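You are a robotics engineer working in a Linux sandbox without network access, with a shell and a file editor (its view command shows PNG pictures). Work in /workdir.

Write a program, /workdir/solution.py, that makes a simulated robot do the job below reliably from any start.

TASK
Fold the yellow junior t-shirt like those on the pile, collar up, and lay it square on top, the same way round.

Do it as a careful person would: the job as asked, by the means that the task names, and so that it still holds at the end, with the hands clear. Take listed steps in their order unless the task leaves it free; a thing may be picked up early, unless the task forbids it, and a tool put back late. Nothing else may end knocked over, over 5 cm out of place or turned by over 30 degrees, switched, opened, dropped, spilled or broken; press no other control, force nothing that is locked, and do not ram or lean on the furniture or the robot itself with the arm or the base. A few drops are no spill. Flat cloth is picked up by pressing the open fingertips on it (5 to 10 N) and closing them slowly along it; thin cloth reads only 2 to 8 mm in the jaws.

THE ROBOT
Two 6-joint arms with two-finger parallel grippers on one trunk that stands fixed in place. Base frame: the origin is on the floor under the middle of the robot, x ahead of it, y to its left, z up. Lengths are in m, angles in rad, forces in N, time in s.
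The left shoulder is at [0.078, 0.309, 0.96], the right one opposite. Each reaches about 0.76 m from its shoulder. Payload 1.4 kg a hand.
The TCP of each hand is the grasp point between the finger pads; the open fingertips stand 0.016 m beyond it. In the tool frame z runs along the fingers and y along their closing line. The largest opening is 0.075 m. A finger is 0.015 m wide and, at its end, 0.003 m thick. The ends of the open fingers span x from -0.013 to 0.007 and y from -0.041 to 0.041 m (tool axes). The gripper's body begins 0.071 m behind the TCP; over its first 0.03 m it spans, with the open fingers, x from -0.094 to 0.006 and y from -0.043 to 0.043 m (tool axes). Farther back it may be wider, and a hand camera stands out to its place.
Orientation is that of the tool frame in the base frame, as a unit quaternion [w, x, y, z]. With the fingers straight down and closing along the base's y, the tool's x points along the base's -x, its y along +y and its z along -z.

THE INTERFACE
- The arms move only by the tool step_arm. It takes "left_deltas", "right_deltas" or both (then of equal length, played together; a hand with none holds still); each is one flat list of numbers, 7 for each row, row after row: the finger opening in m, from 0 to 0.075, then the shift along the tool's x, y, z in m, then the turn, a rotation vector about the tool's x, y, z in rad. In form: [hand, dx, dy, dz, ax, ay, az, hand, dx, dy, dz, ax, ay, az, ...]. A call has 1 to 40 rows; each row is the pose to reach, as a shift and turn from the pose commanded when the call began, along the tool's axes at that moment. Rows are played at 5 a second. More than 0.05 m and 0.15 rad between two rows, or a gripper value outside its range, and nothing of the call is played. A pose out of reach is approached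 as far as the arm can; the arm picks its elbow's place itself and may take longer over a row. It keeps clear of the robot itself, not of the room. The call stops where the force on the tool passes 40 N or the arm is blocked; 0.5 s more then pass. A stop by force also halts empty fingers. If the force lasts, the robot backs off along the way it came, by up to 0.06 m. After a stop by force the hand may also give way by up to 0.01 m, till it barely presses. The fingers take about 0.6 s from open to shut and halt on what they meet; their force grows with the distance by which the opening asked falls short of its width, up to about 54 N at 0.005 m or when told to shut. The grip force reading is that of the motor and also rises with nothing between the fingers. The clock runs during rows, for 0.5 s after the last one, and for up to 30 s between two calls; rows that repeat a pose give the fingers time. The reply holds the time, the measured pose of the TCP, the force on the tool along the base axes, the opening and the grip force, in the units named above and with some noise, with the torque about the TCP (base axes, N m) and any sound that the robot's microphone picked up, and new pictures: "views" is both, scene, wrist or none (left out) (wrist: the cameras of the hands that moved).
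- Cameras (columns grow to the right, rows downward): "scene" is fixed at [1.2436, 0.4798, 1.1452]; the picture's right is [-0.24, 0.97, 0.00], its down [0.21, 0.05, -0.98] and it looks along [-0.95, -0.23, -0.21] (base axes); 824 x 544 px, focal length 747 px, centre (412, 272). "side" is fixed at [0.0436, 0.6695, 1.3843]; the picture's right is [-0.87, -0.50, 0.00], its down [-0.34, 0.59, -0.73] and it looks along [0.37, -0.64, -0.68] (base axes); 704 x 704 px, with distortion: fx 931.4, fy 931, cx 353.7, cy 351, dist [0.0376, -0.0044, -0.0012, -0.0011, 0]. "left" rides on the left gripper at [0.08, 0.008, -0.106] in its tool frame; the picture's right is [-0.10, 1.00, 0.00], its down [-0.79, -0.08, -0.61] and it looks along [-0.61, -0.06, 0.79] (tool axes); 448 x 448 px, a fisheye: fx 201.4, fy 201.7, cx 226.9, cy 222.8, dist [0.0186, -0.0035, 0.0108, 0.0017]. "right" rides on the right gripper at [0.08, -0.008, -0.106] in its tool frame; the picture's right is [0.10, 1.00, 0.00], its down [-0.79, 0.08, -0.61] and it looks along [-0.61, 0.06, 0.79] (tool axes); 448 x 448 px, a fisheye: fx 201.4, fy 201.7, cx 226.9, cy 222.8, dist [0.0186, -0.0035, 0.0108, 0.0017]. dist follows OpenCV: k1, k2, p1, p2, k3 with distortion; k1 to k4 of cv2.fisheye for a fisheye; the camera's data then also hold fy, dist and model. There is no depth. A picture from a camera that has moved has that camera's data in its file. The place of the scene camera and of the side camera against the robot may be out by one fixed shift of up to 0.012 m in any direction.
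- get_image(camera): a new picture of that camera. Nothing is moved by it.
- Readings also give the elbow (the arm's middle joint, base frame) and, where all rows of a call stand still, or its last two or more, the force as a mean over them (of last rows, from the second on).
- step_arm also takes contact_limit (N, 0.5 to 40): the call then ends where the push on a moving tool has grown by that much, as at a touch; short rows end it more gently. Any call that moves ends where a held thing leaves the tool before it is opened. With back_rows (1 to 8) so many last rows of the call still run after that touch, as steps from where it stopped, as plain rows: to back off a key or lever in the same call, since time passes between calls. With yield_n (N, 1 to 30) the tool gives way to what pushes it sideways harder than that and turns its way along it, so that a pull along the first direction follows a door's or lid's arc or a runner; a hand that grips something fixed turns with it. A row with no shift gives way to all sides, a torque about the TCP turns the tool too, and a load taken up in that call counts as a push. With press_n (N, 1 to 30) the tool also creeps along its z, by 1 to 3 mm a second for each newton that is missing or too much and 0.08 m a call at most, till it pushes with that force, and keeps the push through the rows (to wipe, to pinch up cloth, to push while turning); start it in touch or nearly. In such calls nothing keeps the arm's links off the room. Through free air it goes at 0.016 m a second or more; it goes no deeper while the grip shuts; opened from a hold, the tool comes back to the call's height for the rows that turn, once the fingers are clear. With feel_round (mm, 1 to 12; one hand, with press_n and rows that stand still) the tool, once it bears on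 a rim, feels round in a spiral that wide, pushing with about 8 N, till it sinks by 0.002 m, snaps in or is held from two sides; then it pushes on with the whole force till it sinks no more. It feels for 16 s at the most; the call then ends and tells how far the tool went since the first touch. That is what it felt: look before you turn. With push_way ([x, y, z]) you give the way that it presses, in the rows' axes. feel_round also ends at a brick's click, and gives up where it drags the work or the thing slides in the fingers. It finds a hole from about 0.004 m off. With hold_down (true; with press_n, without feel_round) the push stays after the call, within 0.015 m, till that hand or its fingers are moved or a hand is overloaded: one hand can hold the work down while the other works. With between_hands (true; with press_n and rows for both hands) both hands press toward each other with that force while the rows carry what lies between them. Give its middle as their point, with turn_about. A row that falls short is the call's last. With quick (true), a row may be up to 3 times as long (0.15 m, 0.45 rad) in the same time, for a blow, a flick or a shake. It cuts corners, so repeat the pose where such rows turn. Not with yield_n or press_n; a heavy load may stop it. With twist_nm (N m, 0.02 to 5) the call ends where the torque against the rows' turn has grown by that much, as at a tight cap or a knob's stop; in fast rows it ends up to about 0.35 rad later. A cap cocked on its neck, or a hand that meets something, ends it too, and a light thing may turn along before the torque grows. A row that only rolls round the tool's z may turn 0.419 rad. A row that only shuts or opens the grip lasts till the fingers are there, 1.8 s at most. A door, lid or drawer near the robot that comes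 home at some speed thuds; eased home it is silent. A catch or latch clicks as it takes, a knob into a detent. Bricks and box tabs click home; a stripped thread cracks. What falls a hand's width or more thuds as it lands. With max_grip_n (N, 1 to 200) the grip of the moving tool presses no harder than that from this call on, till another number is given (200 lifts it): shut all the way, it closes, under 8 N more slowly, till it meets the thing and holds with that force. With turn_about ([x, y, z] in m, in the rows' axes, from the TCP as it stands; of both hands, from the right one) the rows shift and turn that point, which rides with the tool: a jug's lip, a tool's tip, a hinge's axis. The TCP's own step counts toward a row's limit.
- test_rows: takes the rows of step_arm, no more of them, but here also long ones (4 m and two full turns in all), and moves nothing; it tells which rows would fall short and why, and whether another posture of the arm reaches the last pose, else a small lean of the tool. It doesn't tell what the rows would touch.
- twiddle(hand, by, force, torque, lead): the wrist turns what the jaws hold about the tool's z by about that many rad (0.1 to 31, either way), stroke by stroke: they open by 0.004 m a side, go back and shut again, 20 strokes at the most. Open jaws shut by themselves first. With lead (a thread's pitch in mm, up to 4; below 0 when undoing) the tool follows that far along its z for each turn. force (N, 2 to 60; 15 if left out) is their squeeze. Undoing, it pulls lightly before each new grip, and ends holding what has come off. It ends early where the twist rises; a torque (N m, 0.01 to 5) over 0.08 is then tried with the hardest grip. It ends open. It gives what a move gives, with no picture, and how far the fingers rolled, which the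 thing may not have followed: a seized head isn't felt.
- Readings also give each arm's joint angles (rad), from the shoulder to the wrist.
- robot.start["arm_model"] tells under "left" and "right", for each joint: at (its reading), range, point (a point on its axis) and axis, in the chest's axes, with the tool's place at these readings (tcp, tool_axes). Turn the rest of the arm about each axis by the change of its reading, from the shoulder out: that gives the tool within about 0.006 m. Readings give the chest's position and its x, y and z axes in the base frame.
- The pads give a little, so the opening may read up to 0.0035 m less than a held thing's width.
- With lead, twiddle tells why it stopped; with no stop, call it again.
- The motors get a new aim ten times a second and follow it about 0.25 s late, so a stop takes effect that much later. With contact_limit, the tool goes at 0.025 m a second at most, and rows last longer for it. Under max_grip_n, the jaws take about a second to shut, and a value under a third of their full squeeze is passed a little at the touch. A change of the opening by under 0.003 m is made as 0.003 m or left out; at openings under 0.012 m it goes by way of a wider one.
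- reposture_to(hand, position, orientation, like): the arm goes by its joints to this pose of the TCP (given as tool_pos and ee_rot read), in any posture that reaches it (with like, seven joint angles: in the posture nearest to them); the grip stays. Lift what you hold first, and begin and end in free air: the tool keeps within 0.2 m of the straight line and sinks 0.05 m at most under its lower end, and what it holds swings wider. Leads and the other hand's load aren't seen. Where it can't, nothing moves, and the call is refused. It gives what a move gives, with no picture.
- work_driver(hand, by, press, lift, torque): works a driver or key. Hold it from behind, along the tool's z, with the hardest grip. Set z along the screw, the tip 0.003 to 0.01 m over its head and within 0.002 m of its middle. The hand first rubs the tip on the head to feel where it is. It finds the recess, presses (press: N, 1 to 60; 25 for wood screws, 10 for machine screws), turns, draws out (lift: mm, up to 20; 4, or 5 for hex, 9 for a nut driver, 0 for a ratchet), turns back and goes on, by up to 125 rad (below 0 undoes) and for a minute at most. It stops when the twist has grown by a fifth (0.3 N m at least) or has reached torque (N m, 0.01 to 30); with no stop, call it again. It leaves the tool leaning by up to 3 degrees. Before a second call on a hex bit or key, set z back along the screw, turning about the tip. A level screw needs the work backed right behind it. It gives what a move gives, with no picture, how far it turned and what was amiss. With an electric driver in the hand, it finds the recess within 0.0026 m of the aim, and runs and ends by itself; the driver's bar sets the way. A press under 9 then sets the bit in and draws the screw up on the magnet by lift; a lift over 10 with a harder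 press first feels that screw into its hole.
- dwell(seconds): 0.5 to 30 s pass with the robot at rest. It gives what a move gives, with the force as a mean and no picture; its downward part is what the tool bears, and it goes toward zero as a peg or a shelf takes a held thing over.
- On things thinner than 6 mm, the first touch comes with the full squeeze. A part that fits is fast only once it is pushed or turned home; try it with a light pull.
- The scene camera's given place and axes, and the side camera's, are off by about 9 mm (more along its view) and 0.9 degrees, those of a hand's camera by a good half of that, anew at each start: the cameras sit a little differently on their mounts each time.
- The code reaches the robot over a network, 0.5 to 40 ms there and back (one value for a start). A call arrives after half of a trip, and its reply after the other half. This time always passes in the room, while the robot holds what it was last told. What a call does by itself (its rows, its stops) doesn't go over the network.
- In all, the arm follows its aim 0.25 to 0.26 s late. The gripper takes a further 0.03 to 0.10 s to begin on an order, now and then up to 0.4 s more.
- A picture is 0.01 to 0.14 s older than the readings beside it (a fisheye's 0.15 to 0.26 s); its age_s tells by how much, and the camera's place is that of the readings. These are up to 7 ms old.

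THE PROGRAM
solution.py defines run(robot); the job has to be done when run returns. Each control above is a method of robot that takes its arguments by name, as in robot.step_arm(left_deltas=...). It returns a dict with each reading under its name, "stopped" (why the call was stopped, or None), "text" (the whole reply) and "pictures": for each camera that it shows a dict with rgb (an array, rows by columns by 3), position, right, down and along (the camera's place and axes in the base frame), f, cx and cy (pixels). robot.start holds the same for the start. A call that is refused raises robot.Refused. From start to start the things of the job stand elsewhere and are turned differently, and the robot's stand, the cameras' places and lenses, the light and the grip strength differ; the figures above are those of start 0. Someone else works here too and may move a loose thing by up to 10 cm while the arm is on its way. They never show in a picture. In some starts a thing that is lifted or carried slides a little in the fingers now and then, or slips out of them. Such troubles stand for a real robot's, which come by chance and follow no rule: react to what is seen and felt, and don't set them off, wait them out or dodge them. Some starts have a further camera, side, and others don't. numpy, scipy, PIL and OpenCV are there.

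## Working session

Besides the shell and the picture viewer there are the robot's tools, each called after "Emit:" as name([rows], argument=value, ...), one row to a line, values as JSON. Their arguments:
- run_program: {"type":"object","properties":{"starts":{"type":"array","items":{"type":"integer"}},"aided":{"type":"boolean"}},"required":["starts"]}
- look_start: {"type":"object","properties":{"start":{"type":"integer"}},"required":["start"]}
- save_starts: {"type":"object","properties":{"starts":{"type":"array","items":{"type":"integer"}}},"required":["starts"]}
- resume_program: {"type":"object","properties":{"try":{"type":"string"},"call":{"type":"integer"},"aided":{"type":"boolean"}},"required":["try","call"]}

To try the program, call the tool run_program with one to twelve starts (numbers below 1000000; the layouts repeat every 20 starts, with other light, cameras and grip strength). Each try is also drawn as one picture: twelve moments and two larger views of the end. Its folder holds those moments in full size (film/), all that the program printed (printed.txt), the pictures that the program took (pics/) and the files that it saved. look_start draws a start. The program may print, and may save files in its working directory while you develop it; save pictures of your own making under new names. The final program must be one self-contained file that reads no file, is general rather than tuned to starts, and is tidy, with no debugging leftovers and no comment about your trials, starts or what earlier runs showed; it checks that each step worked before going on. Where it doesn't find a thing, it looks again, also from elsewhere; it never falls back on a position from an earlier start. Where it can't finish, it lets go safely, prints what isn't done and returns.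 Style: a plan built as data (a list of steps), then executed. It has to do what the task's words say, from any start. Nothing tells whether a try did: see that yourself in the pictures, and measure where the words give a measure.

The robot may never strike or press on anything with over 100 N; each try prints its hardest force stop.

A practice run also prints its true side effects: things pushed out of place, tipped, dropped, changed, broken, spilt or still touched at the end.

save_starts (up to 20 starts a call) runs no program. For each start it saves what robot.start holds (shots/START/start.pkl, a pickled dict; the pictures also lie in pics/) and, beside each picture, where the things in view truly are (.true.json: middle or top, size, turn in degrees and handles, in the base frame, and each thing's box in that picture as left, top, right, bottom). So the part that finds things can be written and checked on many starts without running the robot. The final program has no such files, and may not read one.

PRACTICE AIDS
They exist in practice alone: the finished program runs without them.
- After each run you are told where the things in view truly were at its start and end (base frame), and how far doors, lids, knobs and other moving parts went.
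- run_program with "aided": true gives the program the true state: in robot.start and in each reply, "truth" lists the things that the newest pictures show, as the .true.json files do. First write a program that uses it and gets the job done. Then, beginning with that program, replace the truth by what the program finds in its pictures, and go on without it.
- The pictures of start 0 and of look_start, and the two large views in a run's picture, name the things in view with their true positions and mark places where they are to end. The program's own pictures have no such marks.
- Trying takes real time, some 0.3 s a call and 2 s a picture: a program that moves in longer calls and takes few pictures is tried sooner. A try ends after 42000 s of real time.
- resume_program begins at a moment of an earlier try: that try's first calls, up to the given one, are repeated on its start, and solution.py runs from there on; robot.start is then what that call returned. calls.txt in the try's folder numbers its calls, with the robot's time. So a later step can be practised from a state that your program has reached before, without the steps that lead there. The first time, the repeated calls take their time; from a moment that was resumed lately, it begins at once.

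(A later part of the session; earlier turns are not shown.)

Emit:
run_program(starts=[500,520,540,504,524,506,526,518,538,517,503,516], aided=true)

```text
start 500: the program ran to its end; ended at 1349 s after 656 calls; force stops 0; side effects: none; picture: runs/129_start500/film.png
truly, at the start (base frame, m): yellow junior t-shirt middle [0.365, 0.343, 0.77], its own corners (two of the hem, then the upper outer ends) [[0.351, 0.309, 0.742], [0.388, 0.338, 0.742], [0.456, 0.342, 0.741], [0.277, 0.381, 0.741]], the middle of its top edge [0.379, 0.406, 0.741], 21% lying open; folded yellow t-shirt middle [0.538, 0.168, 0.792], turned -35.0 degrees; folded yellow t-shirt middle [0.534, 0.172, 0.771], turned -33.0 degrees; folded yellow t-shirt middle [0.542, 0.174, 0.75], turned -36.0 degrees
truly, at the end (base frame, m): yellow junior t-shirt middle [0.555, 0.178, 0.813], its own corners (two of the hem, then the upper outer ends) [[0.58, 0.274, 0.804], [0.631, 0.206, 0.804], [0.598, 0.196, 0.803], [0.581, 0.166, 0.814]], the middle of its top edge [0.606, 0.273, 0.804], 31% lying open; folded yellow t-shirt middle [0.551, 0.173, 0.792], turned -38.0 degrees; folded yellow t-shirt middle [0.549, 0.181, 0.771], turned -38.0 degrees; folded yellow t-shirt middle [0.546, 0.18, 0.75], turned -32.0 degrees
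Could not fold its sides under and lay it on the pile: the shirt is not folded in half
Could not open the shirt out: a hand got too little cloth or too much
The shirt lies folded on the pile.

start 520: the program ran to its end; ended at 872 s after 428 calls; force stops 0; side effects: none; picture: runs/129_start520/film.png
truly, at the start (base frame, m): yellow junior t-shirt middle [0.365, 0.343, 0.77], its own corners (two of the hem, then the upper outer ends) [[0.351, 0.309, 0.742], [0.389, 0.337, 0.742], [0.456, 0.342, 0.741], [0.277, 0.381, 0.741]], the middle of its top edge [0.379, 0.406, 0.741], 21% lying open; folded yellow t-shirt middle [0.538, 0.168, 0.792], turned -35.0 degrees; folded yellow t-shirt middle [0.534, 0.172, 0.771], turned -33.0 degrees; folded yellow t-shirt middle [0.542, 0.174, 0.75], turned -36.0 degrees
truly, at the end (base frame, m): yellow junior t-shirt middle [0.547, 0.156, 0.814], its own corners (two of the hem, then the upper outer ends) [[0.575, 0.234, 0.804], [0.611, 0.2, 0.804], [0.583, 0.174, 0.803], [0.585, 0.148, 0.818]], the middle of its top edge [0.621, 0.249, 0.803], 31% lying open; folded yellow t-shirt middle [0.546, 0.159, 0.792], turned -40.0 degrees; folded yellow t-shirt middle [0.545, 0.166, 0.771], turned -39.0 degrees; folded yellow t-shirt middle [0.541, 0.166, 0.75], turned -34.0 degrees
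Could not open the shirt out: TEST: pinch treated as missed
The shirt lies folded on the pile.

start 540: the program ran to its end; ended at 788 s after 386 calls; force stops 0; side effects: none; picture: runs/129_start540/film.png
truly, at the start (base frame, m): yellow junior t-shirt middle [0.365, 0.343, 0.77], its own corners (two of the hem, then the upper outer ends) [[0.351, 0.309, 0.742], [0.389, 0.337, 0.742], [0.456, 0.342, 0.741], [0.277, 0.381, 0.741]], the middle of its top edge [0.379, 0.406, 0.741], 21% lying open; folded yellow t-shirt middle [0.538, 0.168, 0.792], turned -35.0 degrees; folded yellow t-shirt middle [0.534, 0.172, 0.771], turned -33.0 degrees; folded yellow t-shirt middle [0.542, 0.174, 0.75], turned -36.0 degrees
truly, at the end (base frame, m): yellow junior t-shirt middle [0.542, 0.143, 0.814], its own corners (two of the hem, then the upper outer ends) [[0.575, 0.243, 0.804], [0.593, 0.179, 0.804], [0.528, 0.151, 0.807], [0.594, 0.155, 0.817]], the middle of its top edge [0.635, 0.218, 0.804], 30% lying open; folded yellow t-shirt middle [0.542, 0.157, 0.792], turned -41.0 degrees; folded yellow t-shirt middle [0.542, 0.162, 0.771], turned -40.0 degrees; folded yellow t-shirt middle [0.537, 0.163, 0.75], turned -37.0 degrees
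Could not open the shirt out: TEST: pinch treated as missed
The shirt lies folded on the pile.

start 504: the program ran to its end; ended at 471 s after 212 calls; force stops 0; side effects: none; picture: runs/129_start504/film.png
truly, at the start (base frame, m): yellow junior t-shirt middle [0.45, 0.074, 0.77], its own corners (two of the hem, then the upper outer ends) [[0.423, 0.049, 0.742], [0.469, 0.059, 0.742], [0.532, 0.033, 0.741], [0.387, 0.146, 0.741]], the middle of its top edge [0.49, 0.125, 0.741], 20% lying open
truly, at the end (base frame, m): yellow junior t-shirt middle [0.685, -0.089, 0.813], its own corners (two of the hem, then the upper outer ends) [[0.699, 0.009, 0.812], [0.746, -0.058, 0.811], [0.688, -0.068, 0.803], [0.729, -0.069, 0.813]], the middle of its top edge [0.76, 0.008, 0.804], 32% lying open; folded yellow t-shirt middle [0.687, -0.076, 0.792], turned -39.0 degrees; folded yellow t-shirt middle [0.686, -0.072, 0.771], turned -38.0 degrees; folded yellow t-shirt middle [0.694, -0.072, 0.75], turned -38.0 degrees
The shirt lies folded on the pile.

start 524: the program ran to its end; ended at 447 s after 206 calls; force stops 0; side effects: none; picture: runs/129_start524/film.png
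truly, at the start (base frame, m): yellow junior t-shirt middle [0.45, 0.074, 0.77], its own corners (two of the hem, then the upper outer ends) [[0.423, 0.049, 0.742], [0.469, 0.059, 0.742], [0.532, 0.033, 0.741], [0.387, 0.146, 0.741]], the middle of its top edge [0.49, 0.125, 0.741], 20% lying open
truly, at the end (base frame, m): yellow junior t-shirt middle [0.678, -0.088, 0.813], its own corners (two of the hem, then the upper outer ends) [[0.705, -0.007, 0.805], [0.748, -0.044, 0.805], [0.674, -0.048, 0.803], [0.731, -0.08, 0.812]], the middle of its top edge [0.745, 0.013, 0.804], 30% lying open; folded yellow t-shirt middle [0.684, -0.079, 0.792], turned -37.0 degrees; folded yellow t-shirt middle [0.683, -0.075, 0.771], turned -35.0 degrees; folded yellow t-shirt middle [0.688, -0.074, 0.75], turned -36.0 degrees
Could not open the shirt out: TEST: pinch treated as missed
The shirt lies folded on the pile.

start 506: the program ran to its end; ended at 534 s after 262 calls; force stops 0; side effects: none; picture: runs/129_start506/film.png
truly, at the start (base frame, m): yellow junior t-shirt middle [0.441, 0.092, 0.77], its own corners (two of the hem, then the upper outer ends) [[0.41, 0.074, 0.742], [0.457, 0.073, 0.742], [0.513, 0.035, 0.741], [0.395, 0.176, 0.741]], the middle of its top edge [0.491, 0.134, 0.741], 21% lying open
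truly, at the end (base frame, m): yellow junior t-shirt middle [0.677, 0.012, 0.814], its own corners (two of the hem, then the upper outer ends) [[0.738, 0.08, 0.806], [0.747, 0.013, 0.804], [0.662, 0.018, 0.803], [0.74, 0.011, 0.815]], the middle of its top edge [0.789, 0.068, 0.803], 32% lying open; folded yellow t-shirt middle [0.687, 0.02, 0.792], turned -61.0 degrees; folded yellow t-shirt middle [0.691, 0.016, 0.771], turned -60.0 degrees; folded yellow t-shirt middle [0.697, 0.014, 0.75], turned -60.0 degrees
The shirt lies folded on the pile.

start 526: the program ran to its end; ended at 489 s after 218 calls; force stops 0; side effects: none; picture: runs/129_start526/film.png
truly, at the start (base frame, m): yellow junior t-shirt middle [0.441, 0.092, 0.77], its own corners (two of the hem, then the upper outer ends) [[0.41, 0.074, 0.742], [0.457, 0.073, 0.742], [0.513, 0.035, 0.741], [0.395, 0.176, 0.741]], the middle of its top edge [0.491, 0.134, 0.741], 21% lying open
truly, at the end (base frame, m): yellow junior t-shirt middle [0.678, -0.008, 0.814], its own corners (two of the hem, then the upper outer ends) [[0.729, 0.066, 0.807], [0.729, 0.005, 0.806], [0.675, 0.002, 0.808], [0.738, -0.009, 0.819]], the middle of its top edge [0.787, 0.06, 0.804], 32% lying open; folded yellow t-shirt middle [0.694, 0.007, 0.792], turned -59.0 degrees; folded yellow t-shirt middle [0.698, 0.002, 0.771], turned -57.0 degrees; folded yellow t-shirt middle [0.705, -0.002, 0.75], turned -57.0 degrees
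Could not open the shirt out: TEST: pinch treated as missed
The shirt lies folded on the pile.

start 518: the program ran to its end; ended at 550 s after 250 calls; force stops 0; side effects: none; picture: runs/129_start518/film.png
truly, at the start (base frame, m): yellow junior t-shirt middle [0.371, 0.094, 0.77], its own corners (two of the hem, then the upper outer ends) [[0.343, 0.07, 0.742], [0.39, 0.079, 0.742], [0.452, 0.052, 0.741], [0.31, 0.168, 0.741]], the middle of its top edge [0.412, 0.145, 0.741], 21% lying open; folded yellow t-shirt middle [0.639, -0.129, 0.792], turned -19.0 degrees; folded yellow t-shirt middle [0.642, -0.133, 0.771], turned -18.0 degrees; folded yellow t-shirt middle [0.649, -0.129, 0.75], turned -21.0 degrees
truly, at the end (base frame, m): yellow junior t-shirt middle [0.622, -0.159, 0.813], its own corners (two of the hem, then the upper outer ends) [[0.627, -0.1, 0.811], [0.689, -0.136, 0.809], [0.612, -0.152, 0.803], [0.619, -0.083, 0.817]], the middle of its top edge [0.685, -0.048, 0.804], 34% lying open; folded yellow t-shirt middle [0.626, -0.142, 0.792], turned -22.0 degrees; folded yellow t-shirt middle [0.628, -0.146, 0.771], turned -22.0 degrees; folded yellow t-shirt middle [0.63, -0.145, 0.75], turned -23.0 degrees
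The shirt lies folded on the pile.

start 538: the program ran to its end; ended at 496 s after 218 calls; force stops 0; side effects: none; picture: runs/129_start538/film.png
truly, at the start (base frame, m): yellow junior t-shirt middle [0.371, 0.094, 0.77], its own corners (two of the hem, then the upper outer ends) [[0.343, 0.07, 0.742], [0.39, 0.079, 0.742], [0.452, 0.052, 0.741], [0.31, 0.168, 0.741]], the middle of its top edge [0.412, 0.145, 0.741], 21% lying open; folded yellow t-shirt middle [0.639, -0.129, 0.792], turned -19.0 degrees; folded yellow t-shirt middle [0.642, -0.133, 0.771], turned -18.0 degrees; folded yellow t-shirt middle [0.649, -0.129, 0.75], turned -21.0 degrees
truly, at the end (base frame, m): yellow junior t-shirt middle [0.631, -0.134, 0.814], its own corners (two of the hem, then the upper outer ends) [[0.628, -0.051, 0.811], [0.674, -0.092, 0.808], [0.64, -0.111, 0.803], [0.607, -0.072, 0.811]], the middle of its top edge [0.668, -0.008, 0.799], 33% lying open; folded yellow t-shirt middle [0.635, -0.127, 0.792], turned -18.0 degrees; folded yellow t-shirt middle [0.638, -0.131, 0.771], turned -17.0 degrees; folded yellow t-shirt middle [0.643, -0.132, 0.75], turned -17.0 degrees
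The shirt lies folded on the pile.

start 517: the program ran to its end; ended at 476 s after 200 calls; force stops 0; side effects: none; picture: runs/129_start517/film.png
truly, at the start (base frame, m): yellow junior t-shirt middle [0.344, -0.024, 0.77], its own corners (two of the hem, then the upper outer ends) [[0.308, -0.023, 0.742], [0.348, -0.048, 0.742], [0.375, -0.11, 0.741], [0.349, 0.071, 0.741]], the middle of its top edge [0.409, -0.015, 0.741], 21% lying open; folded yellow t-shirt middle [0.467, -0.224, 0.792], turned -75.0 degrees; folded yellow t-shirt middle [0.466, -0.223, 0.771], turned -73.0 degrees; folded yellow t-shirt middle [0.474, -0.225, 0.75], turned -76.0 degrees
truly, at the end (base frame, m): yellow junior t-shirt middle [0.458, -0.232, 0.813], its own corners (two of the hem, then the upper outer ends) [[0.51, -0.175, 0.807], [0.528, -0.24, 0.807], [0.475, -0.214, 0.803], [0.508, -0.249, 0.817]], the middle of its top edge [0.578, -0.197, 0.803], 32% lying open; folded yellow t-shirt middle [0.466, -0.227, 0.792], turned -74.0 degrees; folded yellow t-shirt middle [0.466, -0.226, 0.771], turned -73.0 degrees; folded yellow t-shirt middle [0.471, -0.229, 0.75], turned -73.0 degrees; junior price sign middle [0.85, -0.47, 0.805], turned -90.0 degrees
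Could not open the shirt out: TEST: pinch treated as missed
The shirt lies folded on the pile.

start 503: the program ran to its end; ended at 509 s after 227 calls; force stops 0; side effects: none; picture: runs/129_start503/film.png
truly, at the start (base frame, m): yellow junior t-shirt middle [0.59, -0.16, 0.77], its own corners (two of the hem, then the upper outer ends) [[0.555, -0.171, 0.742], [0.601, -0.181, 0.742], [0.648, -0.231, 0.741], [0.563, -0.068, 0.741]], the middle of its top edge [0.648, -0.13, 0.741], 21% lying open; folded yellow t-shirt middle [0.514, -0.533, 0.792], turned -102.0 degrees; folded yellow t-shirt middle [0.512, -0.54, 0.771], turned -101.0 degrees; folded yellow t-shirt middle [0.517, -0.545, 0.75], turned -103.0 degrees
truly, at the end (base frame, m): yellow junior t-shirt middle [0.519, -0.533, 0.813], its own corners (two of the hem, then the upper outer ends) [[0.613, -0.53, 0.804], [0.591, -0.578, 0.804], [0.547, -0.525, 0.803], [0.53, -0.572, 0.812]], the middle of its top edge [0.634, -0.543, 0.801], 31% lying open; folded yellow t-shirt middle [0.519, -0.529, 0.792], turned -102.0 degrees; folded yellow t-shirt middle [0.518, -0.535, 0.771], turned -101.0 degrees; folded yellow t-shirt middle [0.52, -0.54, 0.75], turned -101.0 degrees
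Could not open the shirt out: TEST: pinch treated as missed
The shirt lies folded on the pile.

start 516: the program ran to its end; ended at 447 s after 188 calls; force stops 0; side effects: none; picture: runs/129_start516/film.png
truly, at the start (base frame, m): yellow junior t-shirt middle [0.409, -0.032, 0.77], its own corners (two of the hem, then the upper outer ends) [[0.375, -0.045, 0.742], [0.421, -0.053, 0.742], [0.47, -0.1, 0.741], [0.378, 0.058, 0.741]], the middle of its top edge [0.466, 0.0, 0.741], 21% lying open; folded yellow t-shirt middle [0.485, -0.338, 0.792], turned -94.0 degrees; folded yellow t-shirt middle [0.484, -0.34, 0.771], turned -92.0 degrees; folded yellow t-shirt middle [0.49, -0.347, 0.75], turned -95.0 degrees
truly, at the end (base frame, m): yellow junior t-shirt middle [0.481, -0.35, 0.814], its own corners (two of the hem, then the upper outer ends) [[0.559, -0.316, 0.804], [0.556, -0.389, 0.804], [0.501, -0.338, 0.803], [0.537, -0.285, 0.815]], the middle of its top edge [0.604, -0.347, 0.802], 31% lying open; folded yellow t-shirt middle [0.488, -0.346, 0.792], turned -89.0 degrees; folded yellow t-shirt middle [0.49, -0.344, 0.771], turned -88.0 degrees; folded yellow t-shirt middle [0.495, -0.348, 0.75], turned -88.0 degrees; junior price sign middle [0.85, -0.47, 0.805], turned -90.0 degrees
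Could not open the shirt out: TEST: pinch treated as missed
The shirt lies folded on the pile.
```

```bash
cd /workdir/dev; cp final_129.py ../solution.py
python3 t_along.py 129; rm -f ../v/s.png; python3 judge2.py 480 129
```

```text
129_start500 L 0 half: back -120 edge -119 front  106 trueneck   99 | pile err   6   1 | neck  111  18 z 0.804 ends [-89. -88. 103. 112.] sides [-103.  -92.  100.  100.] B (0.401 0.348 102) A (0.593 0.052 37)
129_start503 L 3 half: back -117 edge -117 front  108 trueneck  100 | pile err   3  -1 | neck  116  11 z 0.803 ends [-100.  -91.  104.  110.] sides [-104. -102.   90.   92.] B (0.430 -0.260 62) A (0.487 0.051 55)
129_start504 L 4 half: back -121 edge -118 front  111 trueneck  102 | pile err   3   4 | neck  111  -4 z 0.804 ends [-113. -110.   95.  100.] sides [-107. -101.   97.  101.] B (0.596 -0.136 93) A (0.428 0.206 67)
129_start506 L 6 half: back -120 edge -119 front  113 trueneck   99 | pile err   1   2 | neck  112  -7 z 0.803 ends [-120. -106.   93.  109.] sides [-101.  -92.   92.   99.] B (0.593 -0.158 101) A (0.428 0.164 67)
129_start516 L16 half: back -125 edge -121 front  112 trueneck   95 | pile err   2   2 | neck  116  -3 z 0.802 ends [-107.  -94.   92.  103.] sides [-106. -102.   94.   96.] B (0.434 -0.264 68) A (0.492 0.059 57)
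129_start517 L17 half: back -124 edge -124 front  112 trueneck  101 | pile err   3   1 | neck  116  -2 z 0.803 ends [-119. -108.   96.  107.] sides [-99. -93.  82.  97.] B (0.424 -0.253 70) A (0.507 0.081 56)
129_start518 L18 half: back -134 edge -132 front  115 trueneck   98 | pile err   2   4 | neck  109 -20 z 0.804 ends [-130. -111.   91.  112.] sides [-105.  -98.   92.   97.] B (0.595 -0.166 108) A (0.422 0.149 68)
129_start520 L 0 half: back -123 edge -123 front  108 trueneck   99 | pile err   6   2 | neck  118   4 z 0.803 ends [-95. -94. 101. 107.] sides [-98. -93.  96.  96.] B (0.401 0.326 98) A (0.577 0.036 36)
129_start524 L 4 half: back -124 edge -122 front  113 trueneck  101 | pile err   2   4 | neck  110   4 z 0.804 ends [-105. -105.   99.  104.] sides [-99. -95.  94.  97.] B (0.597 -0.130 93) A (0.438 0.220 66)
129_start526 L 6 half: back -122 edge -122 front  110 trueneck  101 | pile err   1   2 | neck  106  -5 z 0.804 ends [-127. -118.   92.   98.] sides [-99. -93.  93.  99.] B (0.617 -0.151 105) A (0.423 0.154 77)
129_start538 L18 half: back -131 edge -131 front  112 trueneck  110 | pile err   2   5 | neck  123   5 z 0.798 ends [-110. -109.  103.  112.] sides [-104.  -82.   93.  100.] B (0.608 -0.174 98) A (0.413 0.169 65)
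129_start540 L 0 half: back -123 edge -122 front  111 trueneck   97 | pile err   8   2 | neck  107 -31 z 0.804 ends [-123.  -92.   94.  112.] sides [-109.  -97.   77.   97.] B (0.417 0.331 99) A (0.585 0.038 41)
500 [0.57 225x217] [0.75 226x219] [1.26 225x222] [2.39 223x218] [2.87 228x221] green/flag 1.588
503 [0.28 218x201] [0.76 214x202] [1.19 214x197] [1.56 217x201] [1.86 213x203] green/flag 1.614
504 [0.82 225x200] [0.83 228x201] [0.97 250x206] [1.49 261x202] [1.51 224x199] green/flag 1.595
506 [0.82 227x212] [1.16 227x216] [1.17 255x207] [1.17 217x212] [1.69 224x210] green/flag 1.651
516 [0.62 250x205] [0.78 243x213] [0.84 227x212] [0.86 227x203] [1.37 234x197] green/flag 1.531
517 [0.65 257x211] [0.72 246x210] [0.73 231x201] [0.78 232x199] [1.16 241x200] green/flag 1.564
518 [0.92 235x204] [0.94 236x205] [1.00 284x211] [1.01 287x214] [1.29 289x214] green/flag 1.531
520 [0.56 224x199] [0.69 225x203] [0.78 224x199] [1.57 235x207] [2.07 215x199] green/flag 1.583
524 [0.64 228x195] [0.64 230x195] [0.70 259x197] [0.75 231x194] [0.96 255x197] green/flag 1.620
526 [0.67 275x206] [1.02 274x207] [1.03 277x206] [1.17 229x215] [1.38 228x212] green/flag 1.558
538 [0.60 275x206] [0.78 241x202] [0.84 239x199] [0.91 274x209] [0.96 276x209] green/flag 1.538
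540 [0.84 219x192] [0.88 233x196] [1.40 228x195] [1.78 220x197] [2.03 218x194] green/flag 1.549
```

View /workdir/v/s.png

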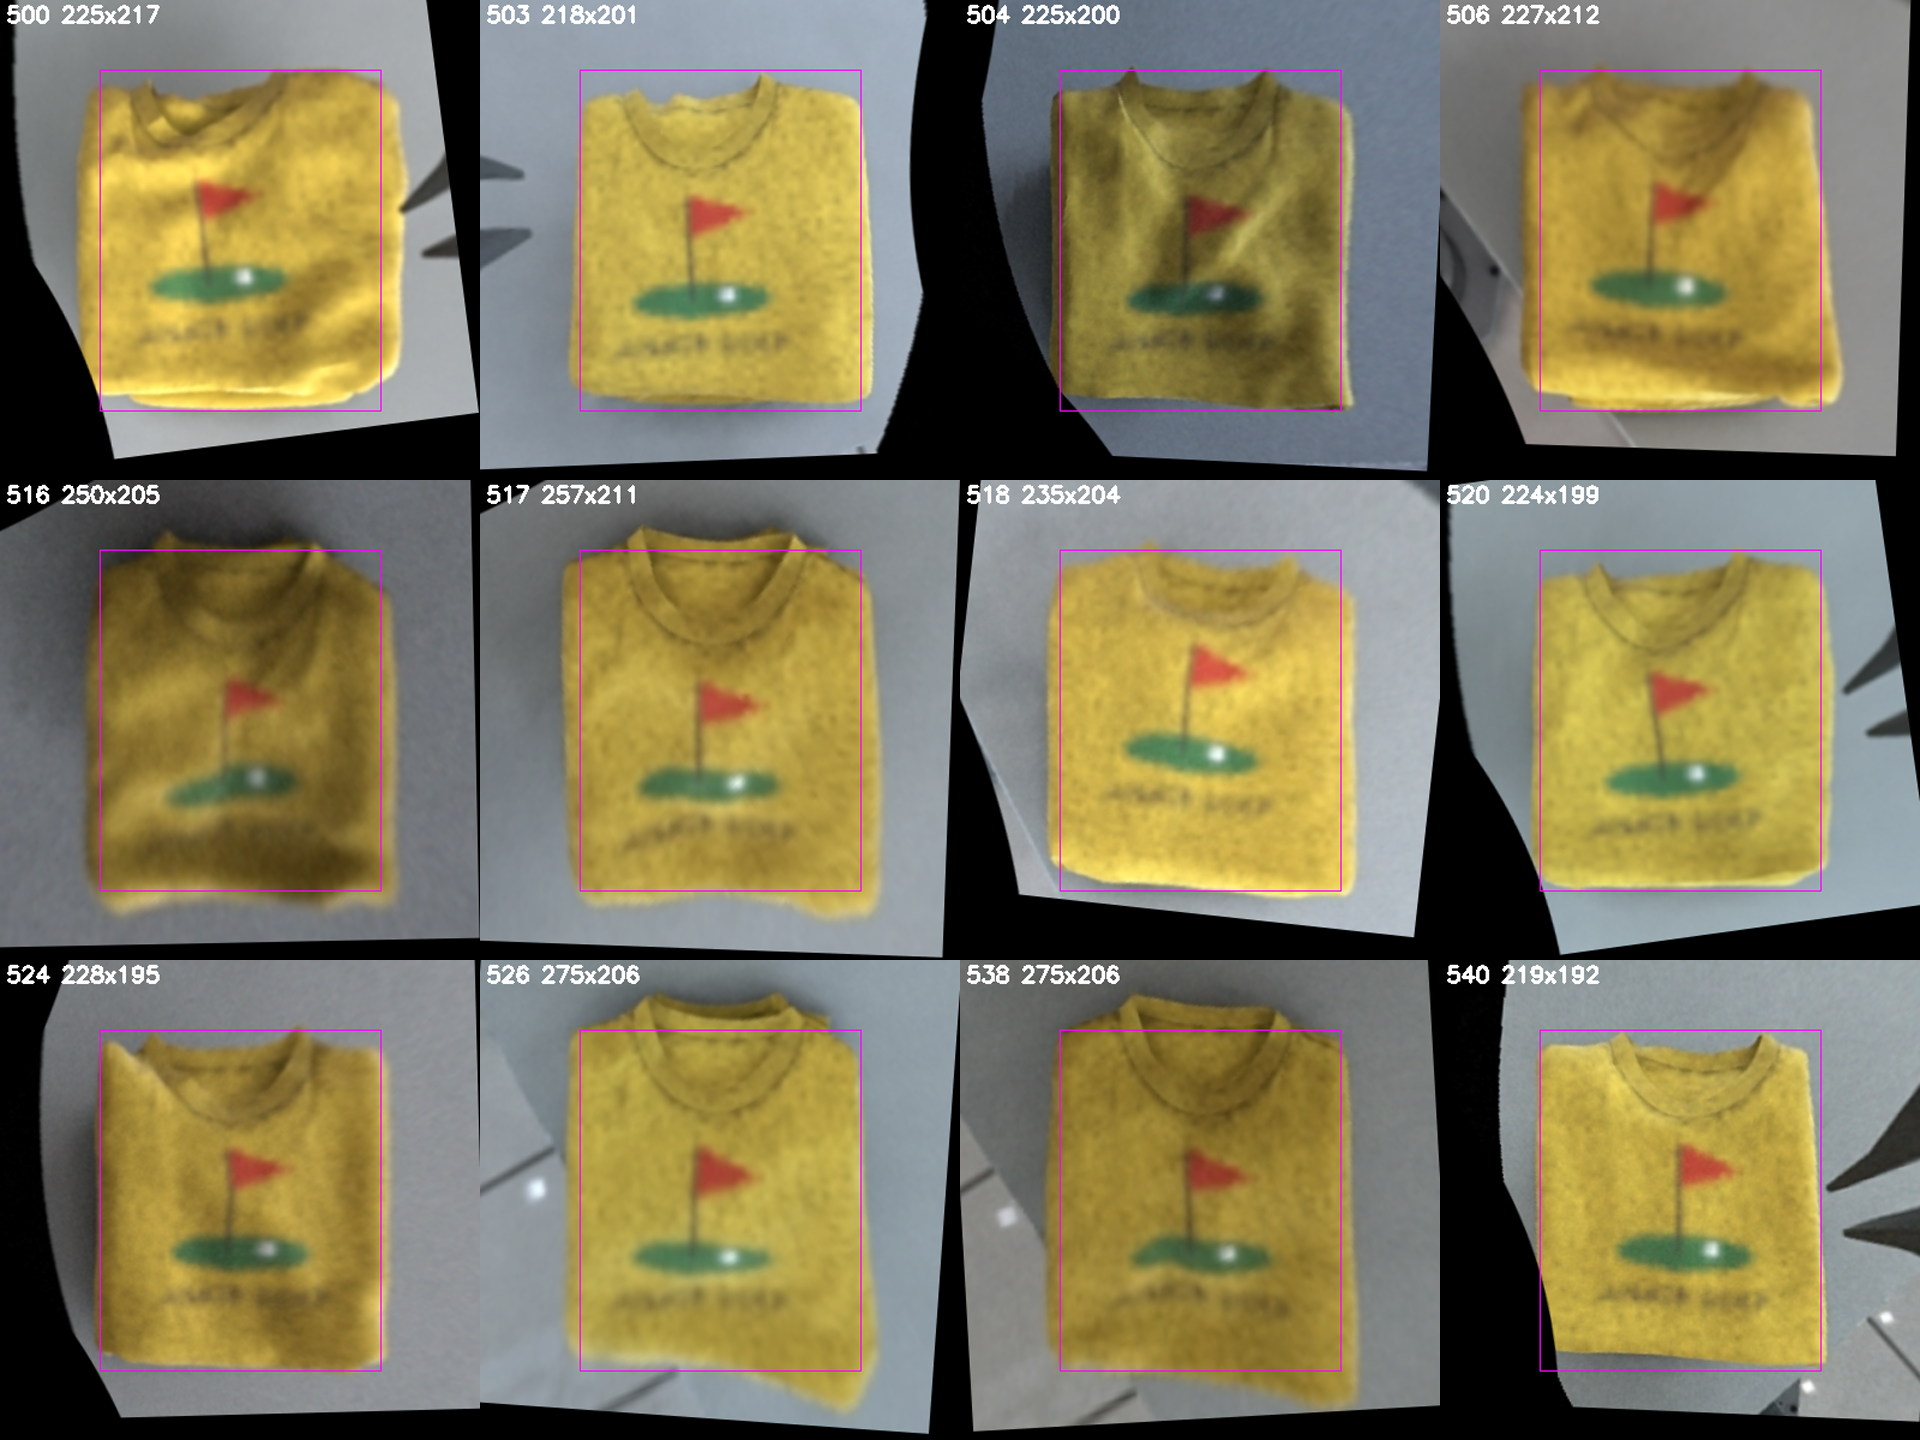

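```bash
cd /workdir; cmp solution.py dev/final_129.py && echo same; wc solution.py; cat /tmp/t128.py 2>/dev/null | head -60
```

```text
same
 1821 11692 97838 solution.py
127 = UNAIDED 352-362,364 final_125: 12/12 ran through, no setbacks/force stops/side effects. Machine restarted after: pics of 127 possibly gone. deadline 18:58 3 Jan
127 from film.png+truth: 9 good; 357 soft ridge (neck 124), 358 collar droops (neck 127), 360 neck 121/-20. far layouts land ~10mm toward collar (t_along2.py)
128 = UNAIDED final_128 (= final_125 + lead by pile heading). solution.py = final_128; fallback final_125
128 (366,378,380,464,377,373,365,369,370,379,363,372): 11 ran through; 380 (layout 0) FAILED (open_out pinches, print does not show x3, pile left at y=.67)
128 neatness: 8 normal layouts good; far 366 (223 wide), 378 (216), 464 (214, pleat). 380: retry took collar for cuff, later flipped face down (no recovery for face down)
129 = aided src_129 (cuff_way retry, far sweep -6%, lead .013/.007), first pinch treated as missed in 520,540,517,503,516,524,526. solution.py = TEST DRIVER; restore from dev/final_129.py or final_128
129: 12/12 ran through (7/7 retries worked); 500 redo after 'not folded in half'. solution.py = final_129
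import numpy as np
D={366:([.692,.001],[.8,.075,.804],[.708,.017],-58),378:([.63,-.157],[.676,-.039,.804],[.63,-.14],-23),464:([.672,-.118],[.748,-.025,.806],[.678,-.097],-40),
377:([.467,-.222],[.578,-.165,.805],[.469,-.218],-71),373:([.49,-.152],[.609,-.188,.803],[.5,-.154],-109),365:([.457,-.351],[.571,-.316,.804],[.467,-.346],-75),
369:([.373,-.281],[.5,-.256,.804],[.388,-.271],-81),370:([.427,-.318],[.551,-.313,.8],[.431,-.316],-95),379:([.447,-.46],[.555,-.533,.804],[.462,-.463],-118),
363:([.527,-.534],[.652,-.549,.804],[.538,-.529],-103),372:([.443,-.474],[.562,-.473,.804],[.461,-.473],-90)}
for s,(m,n,p,t) in D.items():
    h=np.radians(t+90); R=np.array([[np.cos(h),np.sin(h)],[-np.sin(h),np.cos(h)]])
    a=R@(np.array(m)-p)*1e3; b=R@(np.array(n[:2])-p)*1e3
    print(s,'middle',a.round(),'neck',b.round(),n[2],'turn %.0f'%np.degrees(np.arctan2(*(b-a)[::-1])))
```

```bash
cd /workdir; df -h /workdir | tail -1; ls; du -sh tries 2>/dev/null
```

```text
/dev/vda        252G   44G   38G  54% /
dev
pics
runs
shots
solution.py
src
start0
v
```

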